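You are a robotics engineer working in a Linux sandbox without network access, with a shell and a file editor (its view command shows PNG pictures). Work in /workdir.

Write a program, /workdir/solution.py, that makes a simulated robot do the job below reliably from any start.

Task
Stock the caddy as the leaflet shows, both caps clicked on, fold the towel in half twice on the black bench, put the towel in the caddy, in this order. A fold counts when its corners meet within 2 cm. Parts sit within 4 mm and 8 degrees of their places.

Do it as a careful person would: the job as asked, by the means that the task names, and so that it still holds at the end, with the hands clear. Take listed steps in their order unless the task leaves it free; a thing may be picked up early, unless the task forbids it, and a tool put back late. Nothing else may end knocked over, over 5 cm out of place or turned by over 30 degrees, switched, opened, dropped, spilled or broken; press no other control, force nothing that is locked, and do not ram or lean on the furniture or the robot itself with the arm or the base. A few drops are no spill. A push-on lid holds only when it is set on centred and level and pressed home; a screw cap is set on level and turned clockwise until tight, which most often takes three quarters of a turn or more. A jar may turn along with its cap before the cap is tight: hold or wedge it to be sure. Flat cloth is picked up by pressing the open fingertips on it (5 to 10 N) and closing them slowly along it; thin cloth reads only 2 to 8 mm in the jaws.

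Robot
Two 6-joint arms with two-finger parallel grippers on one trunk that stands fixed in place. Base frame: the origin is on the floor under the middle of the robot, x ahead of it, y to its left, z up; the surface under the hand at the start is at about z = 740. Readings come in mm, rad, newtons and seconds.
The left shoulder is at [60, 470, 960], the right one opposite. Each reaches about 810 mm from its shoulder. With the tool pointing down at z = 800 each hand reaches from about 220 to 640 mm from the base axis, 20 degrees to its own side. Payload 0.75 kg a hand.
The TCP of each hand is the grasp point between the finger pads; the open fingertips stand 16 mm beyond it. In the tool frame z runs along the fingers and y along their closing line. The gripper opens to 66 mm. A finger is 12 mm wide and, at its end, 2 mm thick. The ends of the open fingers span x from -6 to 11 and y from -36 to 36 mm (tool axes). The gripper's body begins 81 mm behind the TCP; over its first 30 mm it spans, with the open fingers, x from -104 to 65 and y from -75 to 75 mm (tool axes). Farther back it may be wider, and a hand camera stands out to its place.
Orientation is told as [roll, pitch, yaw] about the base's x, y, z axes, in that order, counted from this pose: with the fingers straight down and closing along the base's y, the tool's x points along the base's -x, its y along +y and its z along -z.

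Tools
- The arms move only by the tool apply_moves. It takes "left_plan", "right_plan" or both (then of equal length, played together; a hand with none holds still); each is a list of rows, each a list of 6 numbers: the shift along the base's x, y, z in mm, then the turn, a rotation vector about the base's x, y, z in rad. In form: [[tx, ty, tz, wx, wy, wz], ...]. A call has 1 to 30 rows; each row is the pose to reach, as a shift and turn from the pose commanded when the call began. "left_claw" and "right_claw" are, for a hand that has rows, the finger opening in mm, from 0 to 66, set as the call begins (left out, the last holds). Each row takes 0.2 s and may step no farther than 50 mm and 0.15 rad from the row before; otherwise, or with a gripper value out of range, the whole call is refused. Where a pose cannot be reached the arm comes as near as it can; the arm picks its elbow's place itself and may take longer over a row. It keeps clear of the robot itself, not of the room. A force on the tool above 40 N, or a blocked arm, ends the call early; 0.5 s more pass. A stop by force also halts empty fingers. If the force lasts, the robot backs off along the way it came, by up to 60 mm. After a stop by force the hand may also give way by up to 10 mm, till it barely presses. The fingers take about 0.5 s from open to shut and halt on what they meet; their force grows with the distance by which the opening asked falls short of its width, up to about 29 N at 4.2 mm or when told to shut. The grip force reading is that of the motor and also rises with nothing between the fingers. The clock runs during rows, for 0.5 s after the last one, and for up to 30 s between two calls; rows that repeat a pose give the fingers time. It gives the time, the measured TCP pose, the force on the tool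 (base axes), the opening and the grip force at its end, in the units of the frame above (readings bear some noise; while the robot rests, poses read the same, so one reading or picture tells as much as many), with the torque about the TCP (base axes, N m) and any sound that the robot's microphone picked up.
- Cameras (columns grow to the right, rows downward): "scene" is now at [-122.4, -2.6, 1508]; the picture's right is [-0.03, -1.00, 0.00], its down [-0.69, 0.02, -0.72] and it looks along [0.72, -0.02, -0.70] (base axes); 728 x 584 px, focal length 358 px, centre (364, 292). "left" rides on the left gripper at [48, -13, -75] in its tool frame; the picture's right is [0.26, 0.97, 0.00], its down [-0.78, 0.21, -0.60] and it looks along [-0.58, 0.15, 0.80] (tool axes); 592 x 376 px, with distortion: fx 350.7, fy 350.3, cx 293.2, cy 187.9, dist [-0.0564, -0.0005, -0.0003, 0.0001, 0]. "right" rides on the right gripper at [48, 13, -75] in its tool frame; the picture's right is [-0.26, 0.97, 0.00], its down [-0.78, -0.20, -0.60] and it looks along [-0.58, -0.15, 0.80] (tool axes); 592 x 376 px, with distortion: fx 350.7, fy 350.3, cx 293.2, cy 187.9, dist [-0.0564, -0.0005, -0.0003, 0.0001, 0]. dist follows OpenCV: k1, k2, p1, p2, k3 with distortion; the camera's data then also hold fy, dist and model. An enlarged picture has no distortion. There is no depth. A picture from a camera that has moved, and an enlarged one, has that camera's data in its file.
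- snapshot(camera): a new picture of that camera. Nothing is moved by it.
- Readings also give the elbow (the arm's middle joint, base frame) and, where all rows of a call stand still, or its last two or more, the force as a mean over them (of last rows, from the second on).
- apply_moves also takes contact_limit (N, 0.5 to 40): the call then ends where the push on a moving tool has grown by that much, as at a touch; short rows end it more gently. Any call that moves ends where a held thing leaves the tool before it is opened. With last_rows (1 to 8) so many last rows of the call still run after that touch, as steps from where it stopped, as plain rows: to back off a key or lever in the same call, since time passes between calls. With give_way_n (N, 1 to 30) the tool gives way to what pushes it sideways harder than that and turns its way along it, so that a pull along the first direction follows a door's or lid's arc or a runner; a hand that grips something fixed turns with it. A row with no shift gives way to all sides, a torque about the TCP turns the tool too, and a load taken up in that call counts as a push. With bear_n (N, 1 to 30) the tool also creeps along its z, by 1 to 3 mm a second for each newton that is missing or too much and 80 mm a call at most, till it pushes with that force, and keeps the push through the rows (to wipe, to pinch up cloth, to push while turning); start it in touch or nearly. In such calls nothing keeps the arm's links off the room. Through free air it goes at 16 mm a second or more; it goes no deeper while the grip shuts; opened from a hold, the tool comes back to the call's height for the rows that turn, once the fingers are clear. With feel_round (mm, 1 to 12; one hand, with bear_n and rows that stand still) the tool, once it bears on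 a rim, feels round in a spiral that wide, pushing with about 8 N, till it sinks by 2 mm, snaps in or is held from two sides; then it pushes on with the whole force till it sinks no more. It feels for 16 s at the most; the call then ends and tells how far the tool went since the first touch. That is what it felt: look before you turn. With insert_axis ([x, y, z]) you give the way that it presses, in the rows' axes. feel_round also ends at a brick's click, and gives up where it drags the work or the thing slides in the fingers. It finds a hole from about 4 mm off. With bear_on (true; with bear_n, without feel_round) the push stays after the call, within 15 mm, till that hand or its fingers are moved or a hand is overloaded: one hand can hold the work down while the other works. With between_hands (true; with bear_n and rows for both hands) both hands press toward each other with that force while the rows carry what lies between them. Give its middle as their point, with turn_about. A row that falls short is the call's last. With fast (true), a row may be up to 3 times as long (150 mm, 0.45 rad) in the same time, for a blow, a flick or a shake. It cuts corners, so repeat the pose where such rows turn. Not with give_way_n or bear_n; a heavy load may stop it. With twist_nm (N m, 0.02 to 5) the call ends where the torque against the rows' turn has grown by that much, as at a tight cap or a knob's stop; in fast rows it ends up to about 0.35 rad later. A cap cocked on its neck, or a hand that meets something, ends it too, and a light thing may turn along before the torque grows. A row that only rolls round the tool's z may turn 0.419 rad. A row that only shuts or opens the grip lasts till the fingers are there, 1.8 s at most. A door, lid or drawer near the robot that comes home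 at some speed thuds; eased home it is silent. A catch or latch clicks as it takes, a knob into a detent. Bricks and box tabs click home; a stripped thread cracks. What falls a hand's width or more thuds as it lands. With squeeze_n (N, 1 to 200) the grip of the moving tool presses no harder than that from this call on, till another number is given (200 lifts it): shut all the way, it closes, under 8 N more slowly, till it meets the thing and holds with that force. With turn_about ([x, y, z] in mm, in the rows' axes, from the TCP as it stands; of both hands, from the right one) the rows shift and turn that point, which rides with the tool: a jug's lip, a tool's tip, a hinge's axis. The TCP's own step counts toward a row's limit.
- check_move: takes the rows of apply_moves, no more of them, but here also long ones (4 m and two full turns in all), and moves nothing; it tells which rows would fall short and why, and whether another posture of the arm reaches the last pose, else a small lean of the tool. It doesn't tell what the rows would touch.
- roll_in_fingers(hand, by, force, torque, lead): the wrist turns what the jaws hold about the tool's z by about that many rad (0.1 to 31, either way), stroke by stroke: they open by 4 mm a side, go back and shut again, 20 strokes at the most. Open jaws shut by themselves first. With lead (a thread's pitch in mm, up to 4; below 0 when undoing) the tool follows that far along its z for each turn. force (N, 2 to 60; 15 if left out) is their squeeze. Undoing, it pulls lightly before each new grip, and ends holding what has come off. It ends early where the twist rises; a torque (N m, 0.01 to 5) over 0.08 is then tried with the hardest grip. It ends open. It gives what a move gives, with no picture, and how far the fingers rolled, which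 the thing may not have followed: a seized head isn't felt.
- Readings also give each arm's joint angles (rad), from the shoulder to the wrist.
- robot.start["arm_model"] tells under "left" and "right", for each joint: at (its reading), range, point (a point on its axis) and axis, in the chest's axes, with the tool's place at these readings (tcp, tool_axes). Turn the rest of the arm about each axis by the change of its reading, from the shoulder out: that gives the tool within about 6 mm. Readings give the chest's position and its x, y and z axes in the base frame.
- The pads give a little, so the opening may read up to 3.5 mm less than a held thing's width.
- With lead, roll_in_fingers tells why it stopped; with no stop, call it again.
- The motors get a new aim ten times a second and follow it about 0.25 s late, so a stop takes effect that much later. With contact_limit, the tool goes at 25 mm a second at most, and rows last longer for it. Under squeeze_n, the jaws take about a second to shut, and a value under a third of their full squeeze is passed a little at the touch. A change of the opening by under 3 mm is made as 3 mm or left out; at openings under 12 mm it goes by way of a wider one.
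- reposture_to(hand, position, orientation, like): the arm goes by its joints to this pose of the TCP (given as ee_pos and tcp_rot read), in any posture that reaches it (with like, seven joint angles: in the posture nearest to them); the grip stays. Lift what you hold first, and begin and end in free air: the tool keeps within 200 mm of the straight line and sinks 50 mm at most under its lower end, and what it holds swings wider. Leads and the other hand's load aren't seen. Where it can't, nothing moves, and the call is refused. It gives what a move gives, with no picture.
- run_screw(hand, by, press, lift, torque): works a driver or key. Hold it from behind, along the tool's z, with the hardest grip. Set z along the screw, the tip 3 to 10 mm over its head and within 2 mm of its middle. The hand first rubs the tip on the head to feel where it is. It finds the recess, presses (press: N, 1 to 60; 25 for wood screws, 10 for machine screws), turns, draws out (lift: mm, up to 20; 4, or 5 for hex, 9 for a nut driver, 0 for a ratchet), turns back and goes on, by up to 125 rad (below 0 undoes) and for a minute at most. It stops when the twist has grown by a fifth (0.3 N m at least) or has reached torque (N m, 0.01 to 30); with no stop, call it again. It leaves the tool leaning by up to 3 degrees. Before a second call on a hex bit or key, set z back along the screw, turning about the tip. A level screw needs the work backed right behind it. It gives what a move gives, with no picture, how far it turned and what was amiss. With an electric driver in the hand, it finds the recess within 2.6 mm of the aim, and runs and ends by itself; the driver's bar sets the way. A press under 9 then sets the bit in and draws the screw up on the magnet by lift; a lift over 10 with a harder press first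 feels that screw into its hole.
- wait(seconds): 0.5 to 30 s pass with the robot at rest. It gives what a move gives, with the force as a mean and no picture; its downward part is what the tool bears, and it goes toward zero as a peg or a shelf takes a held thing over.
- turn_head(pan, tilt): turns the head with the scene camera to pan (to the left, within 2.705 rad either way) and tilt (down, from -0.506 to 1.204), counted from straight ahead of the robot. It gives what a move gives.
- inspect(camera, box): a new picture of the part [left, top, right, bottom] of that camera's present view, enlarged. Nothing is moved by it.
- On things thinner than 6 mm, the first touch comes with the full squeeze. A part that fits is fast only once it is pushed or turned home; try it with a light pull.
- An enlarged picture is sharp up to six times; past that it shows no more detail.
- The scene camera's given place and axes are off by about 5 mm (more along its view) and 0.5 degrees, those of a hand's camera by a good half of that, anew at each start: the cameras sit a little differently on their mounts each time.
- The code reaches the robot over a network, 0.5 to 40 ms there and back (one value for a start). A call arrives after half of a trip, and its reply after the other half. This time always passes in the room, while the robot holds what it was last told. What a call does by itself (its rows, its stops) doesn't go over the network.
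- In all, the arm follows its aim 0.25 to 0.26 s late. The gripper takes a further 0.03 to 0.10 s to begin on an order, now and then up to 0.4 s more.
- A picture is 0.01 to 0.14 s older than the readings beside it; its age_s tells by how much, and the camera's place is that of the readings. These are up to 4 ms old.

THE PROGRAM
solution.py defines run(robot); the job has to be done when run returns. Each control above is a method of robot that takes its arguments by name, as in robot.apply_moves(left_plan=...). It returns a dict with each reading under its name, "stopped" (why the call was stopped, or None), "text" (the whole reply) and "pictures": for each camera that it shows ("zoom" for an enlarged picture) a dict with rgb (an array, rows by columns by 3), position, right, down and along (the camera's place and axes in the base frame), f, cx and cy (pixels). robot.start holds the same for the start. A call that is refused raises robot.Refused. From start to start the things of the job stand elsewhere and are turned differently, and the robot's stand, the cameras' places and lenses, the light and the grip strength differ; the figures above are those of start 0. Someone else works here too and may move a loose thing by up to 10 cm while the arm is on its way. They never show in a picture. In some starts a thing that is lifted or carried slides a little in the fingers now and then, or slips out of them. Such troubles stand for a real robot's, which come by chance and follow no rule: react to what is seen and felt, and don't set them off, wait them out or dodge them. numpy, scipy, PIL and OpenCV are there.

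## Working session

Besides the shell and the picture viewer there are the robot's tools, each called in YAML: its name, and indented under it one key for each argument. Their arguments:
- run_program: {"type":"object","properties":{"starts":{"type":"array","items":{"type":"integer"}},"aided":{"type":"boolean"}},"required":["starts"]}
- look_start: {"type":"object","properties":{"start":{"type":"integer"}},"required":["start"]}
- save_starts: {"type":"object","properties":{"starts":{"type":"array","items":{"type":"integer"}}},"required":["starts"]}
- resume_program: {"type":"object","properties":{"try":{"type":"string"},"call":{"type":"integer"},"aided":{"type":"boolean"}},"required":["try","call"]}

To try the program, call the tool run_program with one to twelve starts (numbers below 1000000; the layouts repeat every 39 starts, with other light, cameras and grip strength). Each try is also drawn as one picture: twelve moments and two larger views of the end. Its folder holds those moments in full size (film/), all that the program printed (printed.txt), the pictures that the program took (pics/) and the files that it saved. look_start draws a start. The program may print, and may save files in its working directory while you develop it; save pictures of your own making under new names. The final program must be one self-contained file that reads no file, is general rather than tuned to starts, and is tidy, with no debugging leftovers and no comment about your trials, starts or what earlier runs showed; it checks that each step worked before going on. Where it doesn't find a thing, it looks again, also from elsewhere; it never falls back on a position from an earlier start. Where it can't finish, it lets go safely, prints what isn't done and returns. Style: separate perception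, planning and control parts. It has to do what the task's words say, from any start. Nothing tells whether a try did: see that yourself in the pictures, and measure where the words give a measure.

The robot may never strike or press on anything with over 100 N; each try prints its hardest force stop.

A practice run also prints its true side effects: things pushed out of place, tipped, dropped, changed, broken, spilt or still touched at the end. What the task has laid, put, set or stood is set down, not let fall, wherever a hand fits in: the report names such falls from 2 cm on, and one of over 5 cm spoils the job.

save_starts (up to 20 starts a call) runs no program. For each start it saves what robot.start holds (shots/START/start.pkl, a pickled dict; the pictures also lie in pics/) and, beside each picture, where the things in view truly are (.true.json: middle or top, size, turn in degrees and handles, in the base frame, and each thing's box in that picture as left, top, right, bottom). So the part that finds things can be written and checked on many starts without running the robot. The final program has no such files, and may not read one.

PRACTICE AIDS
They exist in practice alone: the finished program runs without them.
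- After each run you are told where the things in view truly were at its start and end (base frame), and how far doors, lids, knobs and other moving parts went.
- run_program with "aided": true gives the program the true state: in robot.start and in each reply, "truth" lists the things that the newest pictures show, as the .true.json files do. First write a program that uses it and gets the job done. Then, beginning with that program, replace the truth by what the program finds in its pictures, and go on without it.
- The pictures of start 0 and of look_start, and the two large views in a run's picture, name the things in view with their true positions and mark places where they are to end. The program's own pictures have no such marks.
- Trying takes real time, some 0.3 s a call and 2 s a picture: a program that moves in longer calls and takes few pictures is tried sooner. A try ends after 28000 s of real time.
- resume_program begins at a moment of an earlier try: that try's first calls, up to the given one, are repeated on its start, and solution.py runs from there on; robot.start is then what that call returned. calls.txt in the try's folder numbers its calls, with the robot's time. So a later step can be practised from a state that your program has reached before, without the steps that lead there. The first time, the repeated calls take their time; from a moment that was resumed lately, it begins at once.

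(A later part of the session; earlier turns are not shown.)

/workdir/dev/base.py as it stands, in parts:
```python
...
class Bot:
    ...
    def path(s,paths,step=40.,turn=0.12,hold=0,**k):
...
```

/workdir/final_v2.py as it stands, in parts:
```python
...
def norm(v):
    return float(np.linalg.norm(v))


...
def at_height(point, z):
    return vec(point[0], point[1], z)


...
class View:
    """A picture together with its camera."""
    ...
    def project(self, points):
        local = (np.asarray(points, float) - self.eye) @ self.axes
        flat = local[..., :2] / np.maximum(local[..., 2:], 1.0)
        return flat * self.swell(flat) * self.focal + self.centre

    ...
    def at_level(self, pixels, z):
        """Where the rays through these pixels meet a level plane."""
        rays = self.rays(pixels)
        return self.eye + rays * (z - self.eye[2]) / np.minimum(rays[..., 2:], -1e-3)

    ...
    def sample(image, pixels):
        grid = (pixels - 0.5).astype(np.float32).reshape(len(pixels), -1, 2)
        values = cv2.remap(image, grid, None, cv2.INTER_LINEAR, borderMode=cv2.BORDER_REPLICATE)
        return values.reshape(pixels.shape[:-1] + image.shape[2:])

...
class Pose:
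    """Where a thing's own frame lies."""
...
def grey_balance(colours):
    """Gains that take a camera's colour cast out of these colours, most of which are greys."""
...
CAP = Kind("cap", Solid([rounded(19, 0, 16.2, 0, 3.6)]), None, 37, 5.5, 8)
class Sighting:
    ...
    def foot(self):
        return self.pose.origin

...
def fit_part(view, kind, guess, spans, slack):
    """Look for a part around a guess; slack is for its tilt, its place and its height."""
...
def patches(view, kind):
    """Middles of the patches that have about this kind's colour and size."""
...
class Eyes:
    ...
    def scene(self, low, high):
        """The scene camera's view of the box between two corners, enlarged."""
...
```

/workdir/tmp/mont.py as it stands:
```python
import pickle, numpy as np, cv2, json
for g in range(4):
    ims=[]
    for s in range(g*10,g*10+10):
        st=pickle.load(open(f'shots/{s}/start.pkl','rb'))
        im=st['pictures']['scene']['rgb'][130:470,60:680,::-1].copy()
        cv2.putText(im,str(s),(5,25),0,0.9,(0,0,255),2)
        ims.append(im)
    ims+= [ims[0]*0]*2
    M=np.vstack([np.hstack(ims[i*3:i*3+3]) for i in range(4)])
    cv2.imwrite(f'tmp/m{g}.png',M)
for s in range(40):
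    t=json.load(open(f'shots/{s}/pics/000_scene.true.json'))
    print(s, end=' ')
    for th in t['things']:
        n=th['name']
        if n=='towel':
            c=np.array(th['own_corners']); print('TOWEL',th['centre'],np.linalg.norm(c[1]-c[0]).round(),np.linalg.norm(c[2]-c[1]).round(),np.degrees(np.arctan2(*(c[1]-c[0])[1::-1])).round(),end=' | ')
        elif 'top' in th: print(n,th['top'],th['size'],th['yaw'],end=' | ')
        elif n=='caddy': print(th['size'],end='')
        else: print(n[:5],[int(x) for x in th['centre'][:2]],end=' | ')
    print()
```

```bash
cd /workdir && cat src/q_parts.py | sed -n 330,640p; ls runs/080_start3006 runs/080_start3006/pics | head -20; ls runs/080_start3006/pics | tail -30
```

```text
        def plan(seen, foot):
            obstacles = self.obstacles()
            if seen[2] < towel.top - 3:
                obstacles.add_towel(towel, seen)
            return plan_grasps(arm.chain, kind, foot, obstacles.shift(foot - seen), onward, shifts)
        return plan

    # ---- bringing a part within reach

    def is_covered(self, part, view):
        """Whether the towel's edge lies on a part."""
        if not part.on_bench or part.kind.tall or self.towel.depth(part.foot) < -45:
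            return False
        top = part.foot + edge_ring(part.kind.solid.height * UP, part.kind.solid.radius - 4, 36)[:, :3]
        return view.sample(towel_tint(view), view.project(top)[:, None]).sum() > 1.5

    def uncover(self, part, view):
        """Draw a part out from under the towel's edge."""
        arm = min(self.rig.arms.values(), key=lambda arm: arm.chain.least_lean(part.foot))
        edge = Towel(view, base=part.foot[2] + part.kind.solid.height)
        plan = self.planner(arm, part.kind, lambda lean: 0.0, edge, (0, -7, 7, -12, 12, -16, 16, -20, 20))
        obstacles, solid = self.obstacles(), part.kind.solid
        ways = [along(angle) for angle in np.radians(np.arange(0, 360, 15))]
        way = max(ways, key=lambda way: min(-self.towel.depth(part.foot + 55 * way) - solid.radius,
                                            obstacles.clearance(part_points(part.kind, part.foot + 55 * way))))
        free = min(ways, key=lambda way: edge.depth(part.foot + solid.radius * way))
        grasp, foot = self.hands.reach_for(arm, part, plan, BENCH + 76)
        over = foot + (7 if solid.core else 10) * free + (solid.height + 10) * UP - fingertip(grasp.rotation)
        down = over - (20 if solid.core else 14) * UP
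        self.rig.travel({arm: [(over + 8 * UP, grasp.rotation)]}, 60, **{f"{arm.side}_claw": 0.0})
        self.rig.settle({arm: (over, grasp.rotation)})
        self.rig.travel({arm: [(down, grasp.rotation), (down + (55 + solid.core / 2) * way, grasp.rotation)]}, 40)
        self.hands.park(arm)

    def pass_on(self, part):
        """The far hand stands the part on the towel, where the other one can take it."""
        arm = self.helper
        onward = Relay(arm, self.arm, self.towel, self.obstacles()).cost
        grasp = self.hands.grip(arm, part, self.planner(arm, part.kind, onward, self.towel), BENCH + 76)
        relay = Relay(arm, self.arm, self.towel, self.obstacles())
        spot = relay.spot(grasp.lean)
        goal = at_height(arm.offset(spot), spot[2])
        rotation = tool_axes(arm.chain.outward(goal), grasp.lean)
        dev_log("relay", goal, "lean", grasp.lean)  # dev
        self.hands.carry(arm, goal, rotation, self.obstacles())
        expected = goal[2] + arm.held.bias
        stood = self.hands.set_down(arm, goal, rotation)
        self.hands.park(arm)
        if stood is None:
            return
        arm.sinking.append(stood[2] - expected)
        if abs(grasp.lean) < 0.35:
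            seen = fit_part(self.eyes.around(spot, 85), part.kind, Pose(spot), (24, 24, 0), (0.01, 8, 0.1))
            dev_part("scene", None, seen, spot)  # dev
            if seen.sure:
                arm.offset.learn(seen.foot, stood)

    def stand_up(self, part):
        """Take a fallen part across its axis, turn it upright and stand it on the towel."""
        kind, obstacles, options = part.kind, self.obstacles(), []
        for arm in self.rig.arms.values():
            relay = Relay(arm, self.arm, self.towel, obstacles)
            places = plan_standing(arm, kind, relay.handy(), obstacles)
            for end in [part] + [part.reversed()] * bool(kind.solid.core):
                grasps = plan_side_grasps(arm.chain, kind, end.pose, obstacles, places)
                options += [(grasp.cost, arm, end, places) for grasp in grasps[:1]]
        if not options:
            raise Failure(f"the fallen {kind.name} is out of reach")
        _, arm, part, places = min(options, key=lambda option: option[0])

        def plan(seen, foot):
            return plan_side_grasps(arm.chain, kind, Pose(foot, part.rest), self.obstacles().shift(foot - seen), places)

        spot, rotation = places[self.hands.grip(arm, part, plan, BENCH + 125).lean]
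        goal = at_height(arm.offset(spot), spot[2])
        dev_log("stand at", goal, rotation[:, 2])  # dev
        self.rig.travel({arm: [(arm.pose()[0] + 25 * UP, arm.pose()[1])]}, 100)
        self.hands.carry(arm, goal, rotation, obstacles)
        self.hands.set_down(arm, goal, rotation)
        self.hands.park(arm)

    # ---- putting a part on its seat

    def inspect(self):
        """Look at the caddy with the empty hand, to learn how that hand is turned and where it reads the caddy."""
        arm = self.arm
        guess = self.caddy_by_arm()
        for back, height in ((70, 148), (45, 175), (100, 165)):
            position = guess(at_height(THICK_PEG - [back, 0, 0], height))
            rotation = tool_axes(arm.chain.outward(position), max(0.1, arm.chain.least_lean(position)))
            self.hands.go_over(arm, position, rotation, BENCH + 125, **{f"{arm.side}_claw": 66.0})
            view = self.eyes.hand(arm)
            sighting = refit_caddy(view, self.filled, guess)
            dev_caddy("hand caddy", sighting, guess)  # dev
            if sighting.share > 0.72:
                break
        else:
            raise Failure("the hand camera does not make out the caddy")
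        self.skew = turn(heading(self.caddy.axes[:, 0]) * UP) @ sighting.pose.axes.T
        self.caddy_read, self.caddy_then = sighting.pose.turned(self.skew, view.tool.origin), self.caddy
        arm.offset.learn(self.caddy.origin, self.caddy_read.origin)
        dev_log("skew", np.degrees(turn_of(self.skew)), "caddy", self.caddy_read.origin)  # dev
        self.hands.park(arm)

    def track_caddy(self):
        """Follow the caddy with the scene camera, past the hand."""
        view = self.eyes.around(self.caddy(38 * along(0)), 230, 100)
        for span in (12, 110):
            sighting = fit_caddy(view, self.filled, self.caddy, THICK_PEG / 4, span, (0.002, 0.05, 10, 0.1))
            dev_caddy("track", sighting)  # dev
            if sighting.share > 0.52 and sighting.contrast > 0.75:
                self.caddy = sighting.pose
                return
        self.caddy = self.find_caddy(self.bench_view())

    def caddy_by_arm(self):
        """The caddy's pose in the stocking arm's readings."""
        if self.caddy_read is None:
            return Pose(self.arm.offset(self.caddy.origin), self.caddy.axes)
        shift = self.caddy(THICK_PEG) - self.caddy_then(THICK_PEG)
        swing = wrap(heading(self.caddy.axes[:, 0]) - heading(self.caddy_then.axes[:, 0]))
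        if norm(shift[:2]) < 2 and abs(swing) < 0.015:
            return self.caddy_read
        return self.caddy_read.turned(turn(swing * UP), self.caddy_read(THICK_PEG)).shifted(shift * [1, 1, 0])

    def aim_at(self, seat, caddy, height, rotation):
        """The pose, as the arm reads it, that holds the part upright at this height over its seat."""
        rotation = self.arm.held.upright(rotation)
        return self.arm.held.tcp(caddy(at_height(seat.aim(rotation), height)), rotation), self.skew.T @ rotation

    def rise_over(self, seat, caddy, rotation):
        """Lift the held part straight up, till it is clear of its seat."""
        position, axes = self.arm.pose()
        height = self.aim_at(seat, caddy, seat.top + 16, rotation)[0][2]
        self.rig.travel({self.arm: [(at_height(position, height), axes)]}, 60)
        self.rig.anchor(self.arm)

    def caddy_below(self, view, seat, guess):
        """The caddy's pose in the hand camera's view. Far from its known place, it has to show well."""
        known, pivot = self.caddy_by_arm(), at_height(seat.foot, seat.top)
        wide, close = (fit_caddy(view, self.filled, start, pivot, span, (0.004, 0.02, 4, 1.5))
                       for start, span in ((guess, 8), (known, 0)))
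        for sighting in (wide, close):
            dev_caddy("above", sighting, known)  # dev
            near = norm((sighting.pose(pivot) - known(pivot))[:2]) < 5
            clear = sighting.share * sighting.seen > 85 or sighting.contrast > close.contrast + 0.1
            if sighting.share > 0.53 and (near or clear):
                return sighting.pose
        self.track_caddy()
        return self.caddy_by_arm()

    def line_up(self, seat, rotation):
        """Bring the held part over its seat by the hand camera; gives the caddy's pose."""
        arm, caddy = self.arm, self.caddy_by_arm()
        for attempt in range(4):
            target = self.aim_at(seat, caddy, seat.top + 7, rotation)
            self.rig.travel({arm: [target]}, 100)
            self.rig.settle({arm: target}, 1.0, 3)
            view = self.eyes.hand(arm, self.skew)
            part = self.hands.check_hold(arm, view)
            hide_part(view, seat.kind, part)
            dev_dump("lu", view=view, filled=self.filled, seat=seat, caddy=caddy, prior=self.caddy_by_arm(), part=part)  # dev
            caddy = self.caddy_below(view, seat, caddy)
            miss = caddy.inverse()(part.origin) - seat.aim(arm.held.upright(rotation))
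            dev_log("line up miss", miss, "tilt", np.degrees(part.tilt)); dev_true(seat)  # dev
            if norm(miss[:2]) > 12:
                self.rise_over(seat, caddy, rotation)
            elif norm(miss[:2]) < 1.3 and part.tilt < 0.04:
                break
        return caddy

    def held_pose(self):
        return self.hands.check_hold(self.arm, self.eyes.hand(self.arm, self.skew))

    def lower(self, seat, caddy, rotation):
        """Slide the part down onto its seat, feeling for the way where it catches; tells whether it got there."""
        arm = self.arm
        for height in sorted({max(seat.foot[2] - 1, seat.top - depth) for depth in (9, 17, 99)}, reverse=True):
            position, axes = self.aim_at(seat, caddy, height, rotation)
            if position[2] > arm.pose()[0][2]:
                continue
            self.rig.move(arm, position, axes, speed=50)
            lag = arm.pose()[0] - position
            dev_log("lower", height, "lag", lag)  # dev
            if lag[2] > 5.5:
                before = arm.pose()[0]
                self.rig.stay([arm], 4, bear_n=8, insert_axis=DOWN, feel_round=5)
                if before[2] - arm.pose()[0][2] < 1.5 or self.held_pose().tilt > 0.12:
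                    return False
                caddy = caddy.shifted((arm.pose()[0] - position) * [1, 1, 0])
        part = self.held_pose()
        dev_log("lowered", caddy.inverse()(part.origin) - seat.foot, part.tilt)  # dev
        return part.tilt < 0.12 and caddy.inverse()(part.origin)[2] < seat.foot[2] + 9

    def click_on(self, seat, caddy, rotation):
        """Set a cap on its stud, feeling for it where it catches, and press it home; tells whether it clicked.

        The cap comes down in stages from higher up, so that the joints' friction has turned before it meets the stud.
        """
        arm = self.arm
        for height in (14, 7, 2, -5):
            position, axes = self.aim_at(seat, caddy, seat.top + height, rotation)
            said = self.rig.move(arm, position, axes, speed=40)["text"]
            dev_log("CAP stage", height, arm.pose()[0] - position)  # dev
        if arm.pose()[0][2] > position[2] + 2.2 and self.held_pose().tilt < 0.09:
            said = self.rig.stay([arm], 4, bear_n=8, insert_axis=DOWN, feel_round=3)["text"]
            dev_log("CAP felt", arm.pose()[0] - position)  # dev
        for force in (16, 24):
            off = arm.pose()[0] - position
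            if "snap" not in said and -9 < off[2] < 2.5 and norm(off[:2]) < 6:
                said = self.rig.stay([arm], 4, bear_n=force, insert_axis=DOWN, feel_round=2)["text"]
                dev_log("CAP pressed", force, arm.pose()[0] - position)  # dev
        dev_log("CAP end", "snap" in said)  # dev
        if "snap" in said:
            self.clicked.add(seat)
        return seat in self.clicked

    def press_home(self, seat):
        """Press a cap that lies on its stud with the shut fingers."""
        arm = self.arm
        top = self.caddy_by_arm()(seat.foot + CAP.solid.height * UP)
        rotation = tool_axes(arm.chain.outward(top), max(0.0, arm.chain.least_lean(top + 30 * UP)))
        over = top - fingertip(rotation) + 10 * UP
        self.hands.go_over(arm, over, rotation, BENCH + 135, **{f"{arm.side}_claw": 0.0})
        self.rig.settle({arm: (over, rotation)})
        self.rig.stay([arm], 12, bear_n=22, insert_axis=DOWN)
        self.hands.park(arm)

    def put_in(self, seat, part):
        arm = self.arm
        clear = seat.top + max(16.0, 0.8 * seat.kind.slide)
        place = self.caddy(at_height(seat.foot, clear))
        least = max(arm.chain.least_lean(place), arm.chain.least_lean(self.caddy(seat.foot) + 15 * UP)) + 0.06
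        plan = self.planner(arm, seat.kind, lambda lean: 0.0 if lean >= least else np.inf, self.towel)
        grasp = self.hands.grip(arm, part, plan, BENCH + (76 if part.foot[1] * SIDES[arm.side] < 150 else 125))
        rotation = tool_axes(arm.chain.outward(place), grasp.lean)
        before = self.caddy_by_arm()(at_height(seat.foot - [85, 0, 0], RIM))
        self.hands.carry(arm, before, rotation, self.obstacles())
        self.hands.check_hold(arm, self.eyes.hand(arm))
        self.track_caddy()
        before = self.caddy_by_arm()(at_height(seat.foot - [70, 0, 0], clear))
        self.rig.travel({arm: [(arm.held.tcp(before, rotation), rotation),
                               self.aim_at(seat, self.caddy_by_arm(), clear, rotation)]}, 150)
        self.tried.add(seat)
        for _ in range(4):
            if (self.click_on if seat.kind is CAP else self.lower)(seat, self.line_up(seat, rotation), rotation):
                break
            self.rise_over(seat, self.caddy_by_arm(), rotation)
            self.held_pose()
            if arm.held.pivot > 0.3:
                raise Failure(f"the {seat.kind.name} has turned in the fingers")
            self.track_caddy()
        else:
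            raise Failure(f"the {seat.kind.name} does not go on")
        self.hands.let_go(arm, self.skew)
        dev_true(seat)  # dev

    def is_seated(self, seat):
        foot = self.caddy(seat.foot)
        sighting = fit_part(self.eyes.around(foot, 70, 80), seat.kind, Pose(foot), (2, 2, 10), (0.03, 1.5, 4))
        miss = sighting.foot - foot
        dev_log("seated", seat.kind.name[:3], miss, np.degrees(sighting.pose.tilt), sighting.share, sighting.contrast)  # dev
        return sighting.quality > 0.2 and norm(miss[:2]) < 6 and abs(miss[2]) < 6

    def put_aside(self, arm):
        """Stand a part that is still held where it can be taken again."""
        if arm.held is None or arm.opening < arm.held.kind.width - 12:
            arm.held = None
            return
        lean = float(np.arccos(-arm.pose()[1][2, 2]))
        spot = Relay(arm, self.arm, self.towel, self.obstacles()).spot(lean)
        self.caddy_read = None
        goal = at_height(arm.offset(spot), spot[2])
        rotation = tool_axes(arm.chain.outward(goal), lean)
        self.hands.carry(arm, goal, rotation, self.obstacles())
        self.hands.set_down(arm, goal, rotation)

    def advance(self, seat):
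        """One step toward filling a seat."""
        self.survey()
        if self.caddy_read is None:
            self.inspect()
        if seat in self.tried and self.is_seated(seat):
            if seat.kind is CAP and seat not in self.clicked:
                self.press_home(seat)
                self.clicked.add(seat)
            else:
                self.filled.append(seat)
            return
        self.clicked.discard(seat)
        part, view = self.pick_out(seat.kind)
        self.mistaken = None
        try:
            if part.fallen:
                self.stand_up(part)
            elif self.is_covered(part, view):
                self.uncover(part, view)
            elif self.arm.chain.least_lean(part.foot + 10 * UP) > 0.55:
                self.pass_on(part)
            else:
                self.put_in(seat, part)
        except NotThere:
            self.mistaken = part
            raise
runs/080_start3006:
calls.txt
film
film.png
pics
printed.txt
solution.py

runs/080_start3006/pics:
000_left.json
000_left.png
000_right.json
000_right.png
000_scene.json
000_scene.png
001_scene.json
001_scene.png
007_zoom.json
007_zoom.png
008_zoom.json
481_right.json
481_right.png
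483_zoom.json
483_zoom.png
484_zoom.json
484_zoom.png
485_zoom.json
485_zoom.png
486_zoom.json
486_zoom.png
489_left.json
489_left.png
491_left.json
491_left.png
493_left.json
493_left.png
495_left.json
495_left.png
497_left.json
497_left.png
500_right.json
500_right.png
502_right.json
502_right.png
504_right.json
504_right.png
507_right.json
507_right.png
509_right.json
509_right.png
```

View /workdir/runs/080_start3006/pics/483_zoom.png

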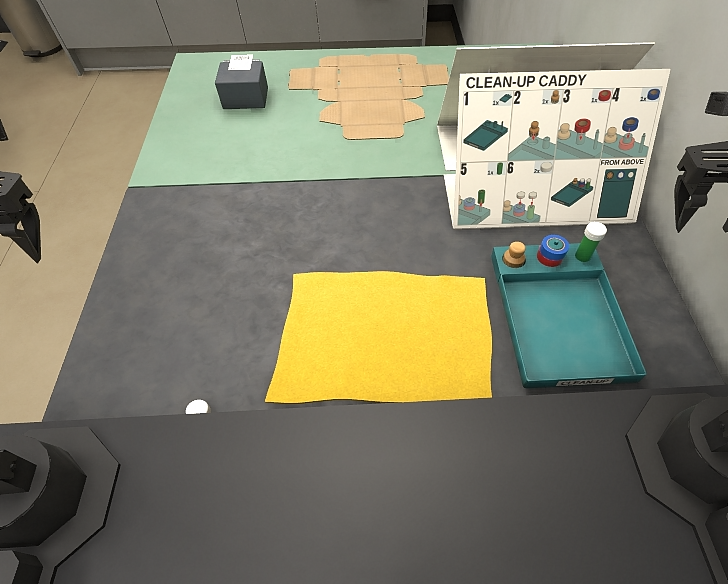

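```bash
cd /workdir && python3 dev/mont.py 3 592 runs/080_start3006/pics/{489,491,493,495,497}_left.png runs/080_start3006/pics/486_zoom.png; cat dev/mont.py | head -20; cat src/dev.py
```

```text
import sys,cv2,numpy as np,glob
def mont(files,out,cols=3,w=600,label=True):
    ims=[]
    for f in files:
        im=cv2.imread(f) if isinstance(f,str) else f
        im=cv2.resize(im,(w,int(im.shape[0]*w/im.shape[1])),interpolation=cv2.INTER_AREA)
        if label and isinstance(f,str): cv2.putText(im,f.replace('runs/','').replace('pics/','')[-32:-4],(4,16),0,0.5,(0,255,255),1)
        ims.append(im)
    H=max(i.shape[0] for i in ims); ims=[np.pad(i,((0,H-i.shape[0]),(0,0),(0,0))) for i in ims]
    while len(ims)%cols: ims.append(ims[0]*0)
    cv2.imwrite(out,np.vstack([np.hstack(ims[i:i+cols]) for i in range(0,len(ims),cols)]))
if __name__=='__main__': mont(sys.argv[3:],'/workdir/tmp/m.png',int(sys.argv[1]),int(sys.argv[2]))
import json, pickle, time, os
_LOG = None
TRUTH = []
def dev_log(*a):
    global _LOG
    if _LOG is None: _LOG = open('log.txt', 'w')
    def f(x):
        if isinstance(x, (np.ndarray, float, np.floating)): return np.round(x, 1 if np.abs(x).max(initial=0) > 20 else 2).tolist()
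        if isinstance(x, (list, tuple)): return [f(y) for y in x]
        return x
    print(*[f(x) for x in a], file=_LOG, flush=True)
def dev_call(rig, control, arguments, reply):
    rig.calls += 1
    if 'truth' in reply: TRUTH[:] = reply['truth']
    if 'left_ee_pos' in reply:
        extra = [l for l in reply['text'].split('\n') if not l.startswith(('left_', 'right_', 'chest', 'head', 'time', 'left j', 'right j', 'stops so'))]
        opts = {k: v for k, v in arguments.items() if not k.endswith('plan') and k not in ('like', 'position', 'orientation')}
        hs = [h for h in SIDES if h + '_plan' in arguments or arguments.get('hand') == h]
        dev_log(' #', rig.calls, reply['time_s'], control[:5], *[x for h in hs for x in (h[0].upper(), reply[h + '_ee_pos'], 'F', reply[h + '_force'], 'op', reply[h + '_opening'])], opts or '', extra or '')
    for name, pic in reply.get('pictures', {}).items():
        os.makedirs('p', exist_ok=True)
        cv2.imwrite(f'p/{rig.calls:03d}_{name}.png', pic['rgb'][:, :, ::-1])
        d = {k: np.asarray(v).tolist() for k, v in pic.items() if k != 'rgb'}
        d['readings'] = {k: v for k, v in rig.readings.items() if k.startswith(('left_', 'right_'))}
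        d['camera'] = arguments.get('camera'); d['truth'] = reply.get('truth')
        json.dump(d, open(f'p/{rig.calls:03d}_{name}.json', 'w'))
def truth(name, key=None): return [t for t in TRUTH if t['name'] == name and (key is None or key in t)]
def variant(n, tag):
    for i in range(999):
        try: os.makedirs(f'/tmp/var_{tag}/{i}'); return i % n
        except FileExistsError: pass
def dev_zoom(rig, pts):
    c = rig.robot.start['pictures'].get('scene') or rig.call('snapshot', camera='scene')['pictures']['scene']
    d = np.array(pts, float) - c['position']; z = d @ c['along']
    u = np.stack([c['cx'] + c['f'] * (d @ c['right']) / z, c['cy'] + c['f'] * (d @ c['down']) / z], -1)
    rig.call('inspect', camera='scene', box=[int(x) for x in (*np.maximum(u.min(0), 0), *np.minimum(u.max(0), (728, 584)))])

NAMES={'brush':'round brush','red tape':'red tape roll','blue tape':'blue tape roll','bag roll':'waste bag roll','cap':'peg cap'}
def dev_near(kind,p):
    T=truth(NAMES[kind.name],'centre')
    if not T: return None,None
    t=min(T,key=lambda t:norm((np.array(t['centre'])-p)[:2])); return at_height(t['centre'],t['centre'][2]-t['size'][2]/2),t['tilt']
def dev_part(tag,arm,s,guess):
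    f,tilt=dev_near(s.kind,s.foot)
    dev_log(tag,s.kind.name,s.foot,'d',s.foot-guess,'q',s.share,s.contrast,s.seen,'tilt',round(np.degrees(s.pose.tilt),1),*(('ERR',s.foot-f,tilt) if f is not None else ()))
def dev_held(arm,view,s):
    p=view.tool.inverse()@s.pose
    dev_log('held',s.kind.name,p.origin,'d',p.origin-arm.held.pose.origin,'dax',np.degrees(p.axes[:,2]-arm.held.pose.axes[:,2]),'q',s.share,s.contrast,s.seen,'true',*dev_near(s.kind,s.foot))
def dev_caddy(tag,s,guess=None):
    if s is None: return
    t=truth('caddy','top')
    dev_log(tag,s.foot,'yaw',round(np.degrees(heading(s.pose.axes[:,0])),1),'tilt',round(np.degrees(s.pose.tilt),1),'q',s.share,s.contrast,s.seen,*(('d',s.pose(THICK_PEG)-guess(THICK_PEG)) if guess else ()),*(('true',t[0]['top'],t[0]['yaw']) if t else ()))
def dev_true(seat):
    t=truth('caddy','top')
    if not t: return
    P=Pose(at_height(t[0]['top'],740),turn(np.radians(t[0]['yaw']+90)*UP)); f,tilt=dev_near(seat.kind,P(seat.foot))
    if f is not None: dev_log('true miss',P.inverse()(f)-seat.foot,tilt)
def dev_leaflet(rig):
    dev_zoom(rig,[[700,-100,740],[700,-600,740],[850,-100,1020],[850,-600,1020]]); dev_log('LEAFLET',rig.calls)
def dev_corners():
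    t=truth('towel'); return np.array(t[0]['own_corners']) if t else None
def dev_spread(C): return round(max(norm((a-b)[:2]) for a in C for b in C))
def dev_towel(t):
    dev_log('towel',t.middle,t.length,t.width,round(t.area/402/297,2),'corners',*[t.corner(a,b)[:2] for a,b in((-1,1),(-1,-1),(1,-1),(1,1))],'true',dev_corners())
def dev_hang(rig,arm,c):
    dev_zoom(rig,[c+[-120,170,0],c+[-120,-170,0],c+[200,170,300],c+[200,-170,300]])
    C=dev_corners()
    if C is not None: dev_log('hang',arm.opening,(C-arm.pose()[0]).round())
def dev_bench(rig): dev_zoom(rig,[[200,550,740],[200,-550,740],[800,550,800],[800,-550,800]]); dev_log('PICF',rig.calls)
def dev_variant():
    v=variant(len(VARS),'k'); dev_log('VARIANT',v); P.update(VARS[v]); dev_log('RES',*[x for k,x in VARS[v].items() if k!='steps' and (k not in B or B[k]!=x)])
    for k,x in VARS[v].items():
        if '.' in k: setattr(globals()[k.split('.')[0]+'_PINCH'],k.split('.')[1],x)
def dev_rep(tag,rig,flip=False):
    H=dev_corners(); dev_log('PIC'+tag,rig.calls)
    if H is not None: dev_log('RES',tag,dev_spread(H),((H-H[1])@turn(np.pi*flip*UP))[[0,2,3],:2].round())
def dev_step(name,job):
    rig=job.rig; D=dev_corners()
    if name==LEAFLET[-1].name: t=job.stocker.towel; dev_log('RES stocked',round(rig.readings['time_s']),round(t.length),round(t.width))
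    if 'first' in name and D is not None: dev_log('RES F1',(D[3]-D[0])[:2],(D[2]-D[1])[:2]); dev_log('PIC1',rig.calls)
    if 'second' in name: dev_rep('2',rig)
    if 'in the caddy' in name: dev_rep('3',rig,True)
def dev_dump(tag,**k):
    import types
    v=k['view']; P_=lambda p:(p.origin,p.axes); t=truth('caddy','top'); seat=k['seat']; f,tilt=dev_near(seat.kind,k['part'].origin)
    d=dict(eye=v.eye,axes=v.axes,focal=v.focal,centre=v.centre,bend=v.bend,size=v.size,rgb=v.rgb.astype(np.float16),hidden=v.hidden>0,filled=[LEAFLET.index(s) for s in k['filled']],seat=LEAFLET.index(seat),caddy=P_(k['caddy']),prior=P_(k['prior']),part=P_(k['part']),true=t,foot=f)
    if seat.kind is BRUSH: os.makedirs(tag,exist_ok=True); pickle.dump(d,open(f'{tag}/{len(os.listdir(tag)):02d}.pkl','wb'))
def dev_fallen(s):
    T=truth(NAMES[s.kind.name],'centre'); c=s.pose(s.kind.solid.middle); t=min(T,key=lambda t:norm(np.array(t['centre'])-c),default=None)
    dev_log('fallen',s.kind.name,c,'axis',s.pose.axes[:,2],'q',s.share,s.contrast,s.seen,*(('true',t['centre'],t['tilt']) if t else ()))
```

View /workdir/tmp/m.png

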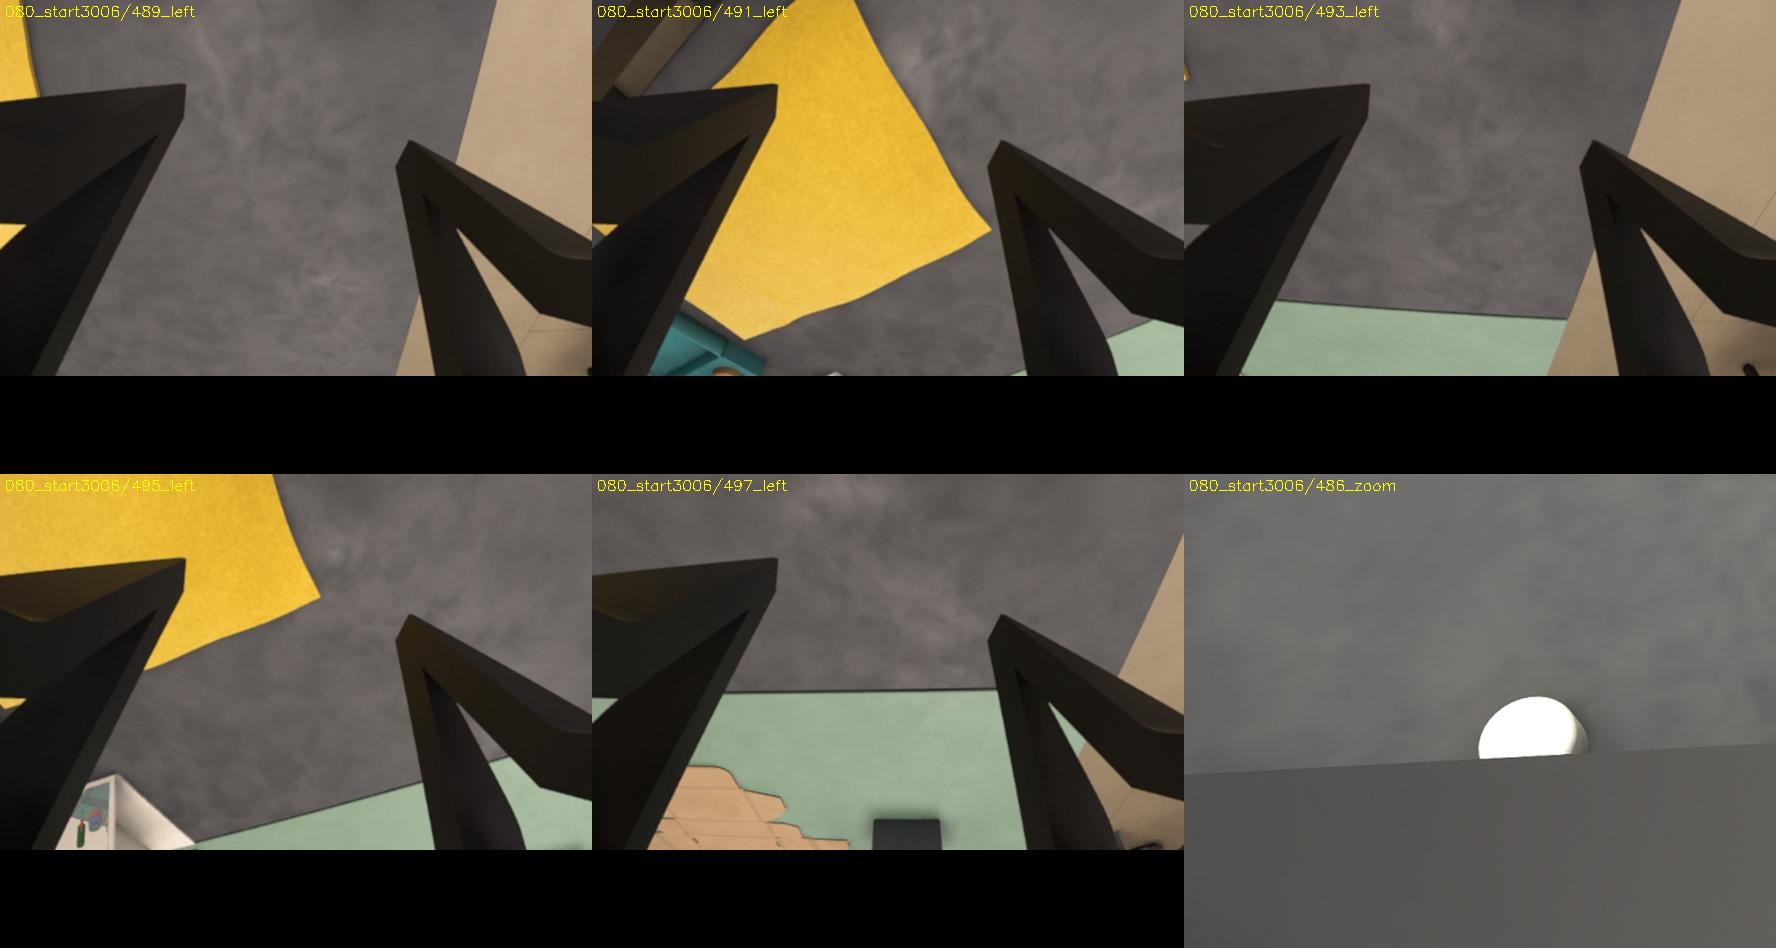

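```bash
cd /workdir && ls shots | tr '\n' ' '; cat > dev/stand.py <<'E'
import sys,glob,json,cv2,numpy as np
sys.path.insert(0,'/workdir')
import final_v2 as S
def load(f):
    d=json.load(open(f[:-4]+'.json')); d['rgb']=cv2.imread(f)[:,:,::-1].copy(); return d
for r in sorted(glob.glob('runs/080_*')):
    f=sorted(glob.glob(r+'/pics/*_zoom.png'))[0]
    v=S.View(load(f))
    # edge of the stand along lines of constant y
    out=[]
    for y in (-250,-120,0,120,250,330):
        xs=np.arange(150,215,0.5); P=np.c_[xs,0*xs+y,0*xs+835]; px=v.project(P)
        t=v.sample(v.tones,px[:,None])[:,0]; g=np.linalg.norm(t[2:]-t[:-2],axis=1)
        i=np.argmax(g>0.25*min(g.max(),1.5)); j=i+np.argmax(g[i:i+10])
        out.append((xs[1:-1][j],round(float(g[j]),1)))
    print(r[-4:],v.eye.round(),out)
E
python3 dev/stand.py
```

```text
0 1 10 11 12 13 14 15 16 17 18 19 2 20 21 22 23 24 25 26 27 28 29 3 30 31 32 33 34 35 36 37 38 39 4 5 501 502 503 504 505 506 507 508 509 510 511 512 513 514 515 516 517 518 519 520 521 522 523 524 525 526 527 528 529 530 531 532 533 534 535 536 537 538 539 540 541 542 543 544 545 546 547 548 549 550 551 552 553 554 555 556 557 558 559 560 561 562 563 564 565 566 567 568 569 570 571 572 573 574 575 576 577 578 579 6 66 7 8 9 3001 [-140.   -4. 1485.] [(np.float64(180.0), 0.8), (np.float64(179.5), 0.7), (np.float64(179.5), 0.7), (np.float64(179.0), 0.4), (np.float64(178.5), 0.3), (np.float64(180.0), 1.5)]
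3002 [-127.    4. 1500.] [(np.float64(170.0), 1.4), (np.float64(170.5), 0.8), (np.float64(179.0), 2.4), (np.float64(179.5), 2.2), (np.float64(171.5), 0.4), (np.float64(172.5), 2.1)]
3003 [-130.   -3. 1497.] [(np.float64(179.0), 0.8), (np.float64(178.5), 0.6), (np.float64(177.0), 0.3), (np.float64(177.0), 0.3), (np.float64(177.0), 0.9), (np.float64(177.5), 1.9)]
3004 [-127.   -5. 1501.] [(np.float64(175.5), 0.6), (np.float64(211.0), 2.3), (np.float64(173.5), 0.2), (np.float64(181.0), 0.1), (np.float64(171.0), 0.7), (np.float64(171.0), 0.7)]
3005 [-1.320e+02 -1.000e+00  1.494e+03] [(np.float64(177.5), 1.3), (np.float64(178.5), 0.6), (np.float64(184.0), 0.8), (np.float64(180.5), 0.5), (np.float64(182.5), 0.6), (np.float64(185.0), 1.5)]
3006 [-136.   -4. 1489.] [(np.float64(176.5), 1.1), (np.float64(176.0), 2.0), (np.float64(179.5), 1.9), (np.float64(177.0), 0.7), (np.float64(178.0), 0.1), (np.float64(177.5), 0.5)]
3007 [-1.240e+02 -1.000e+00  1.505e+03] [(np.float64(176.5), 0.8), (np.float64(175.0), 0.7), (np.float64(173.5), 0.2), (np.float64(172.5), 0.4), (np.float64(171.5), 1.0), (np.float64(171.0), 1.9)]
3008 [-122.   -2. 1508.] [(np.float64(164.0), 1.1), (np.float64(164.5), 1.0), (np.float64(164.0), 0.3), (np.float64(164.5), 0.4), (np.float64(163.5), 0.8), (np.float64(165.0), 1.9)]
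3009 [-133.   -2. 1493.] [(np.float64(173.5), 0.8), (np.float64(173.0), 0.6), (np.float64(174.0), 0.3), (np.float64(174.5), 0.2), (np.float64(175.5), 0.5), (np.float64(175.0), 1.2)]
3010 [-120.   -0. 1512.] [(np.float64(181.0), 0.8), (np.float64(180.5), 0.9), (np.float64(179.5), 0.4), (np.float64(178.0), 0.2), (np.float64(177.5), 0.7), (np.float64(177.5), 1.5)]
3011 [-138.    3. 1487.] [(np.float64(181.0), 1.0), (np.float64(183.0), 1.5), (np.float64(181.5), 1.8), (np.float64(180.5), 1.5), (np.float64(178.5), 0.9), (np.float64(175.0), 1.0)]
3012 [-134.   -3. 1491.] [(np.float64(174.5), 0.5), (np.float64(159.5), 0.0), (np.float64(179.5), 0.1), (np.float64(153.5), 0.0), (np.float64(174.0), 0.3), (np.float64(173.5), 0.3)]
```

```bash
cd /workdir && cat > dev/stand2.py <<'E'
import sys,glob,json,cv2,numpy as np,copy
sys.path.insert(0,'/workdir')
import final_v2 as S
from final_v2 import *
def load(f):
    d=json.load(open(f[:-4]+'.json')); d['rgb']=cv2.imread(f)[:,:,::-1].copy(); return d
r='runs/080_start3006/pics/'
w=View(load(r+'001_scene.png')); bal=grey_balance(w.rgb[::3,::3].reshape(-1,3))
def hide(view,x):
    px=np.int32(view.project([(x,-700,835),(x,700,835),(60,700,835),(60,-700,835)])); cv2.fillPoly(view.hidden,[px],1.0)
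for X in (None,180,186):
    v=View(load(r+'483_zoom.png'),bal); c=View(load(r+'486_zoom.png'),bal)
    if X: hide(v,X); hide(c,X)
    print(X,[p.round() for p in patches(v,CAP) if p[0]<300 and abs(p[1])<500])
    for m in patches(v,CAP):
        if m[0]<300 and abs(m[1])<500:
            g=Pose(at_height(v.at_level(v.project(m),740+9.7),740))
            s=fit_part(v,CAP,g,(26,26,0),(0.01,8,0.3)); print(' rough',s.foot.round(1),round(s.share,2),round(s.contrast,2),s.seen)
            s=fit_part(c,CAP,s.pose,(10,10,0),(0.01,8,0.1)); print(' close',s.foot.round(1),round(s.share,2),round(s.contrast,2),s.seen,s.sure)
E
python3 dev/stand2.py; python3 - <<'E'
import json,glob,numpy as np
rows=[]
for s in range(39):
    t=json.load(open(glob.glob(f'/workdir/shots/{s}/pics/*scene.true.json')[0]))
    t=t if isinstance(t,list) else t.get('things',t)
    for x in t:
        if 'centre' in x and x['name'] in('round brush','red tape roll','blue tape roll','waste bag roll','peg cap') and x['centre'][0]<275: rows.append((round(x['centre'][0]),round(x['centre'][1]),x['name'],s))
for r in sorted(rows): print(r)
E
```

```text
None [array([230., 313., 750.])]
 rough [224.  311.5 740. ] 0.58 0.57 64
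 close [224.1 311.5 740. ] 0.56 0.52 64 False
180 [array([232., 313., 750.])]
 rough [224.  311.8 740. ] 0.94 0.99 32
 close [224.1 311.5 740. ] 1.0 0.95 32 True
186 [array([236., 313., 750.])]
 rough [224.1 311.7 740. ] 1.0 0.78 25
 close [224.  311.5 740. ] 1.0 0.8 26 True
(223, 308, 'peg cap', 3)
(240, 232, 'red tape roll', 32)
(240, 462, 'waste bag roll', 3)
(244, 275, 'round brush', 1)
(245, 227, 'blue tape roll', 18)
(248, 339, 'peg cap', 9)
(258, 285, 'peg cap', 36)
(272, 240, 'red tape roll', 21)
```

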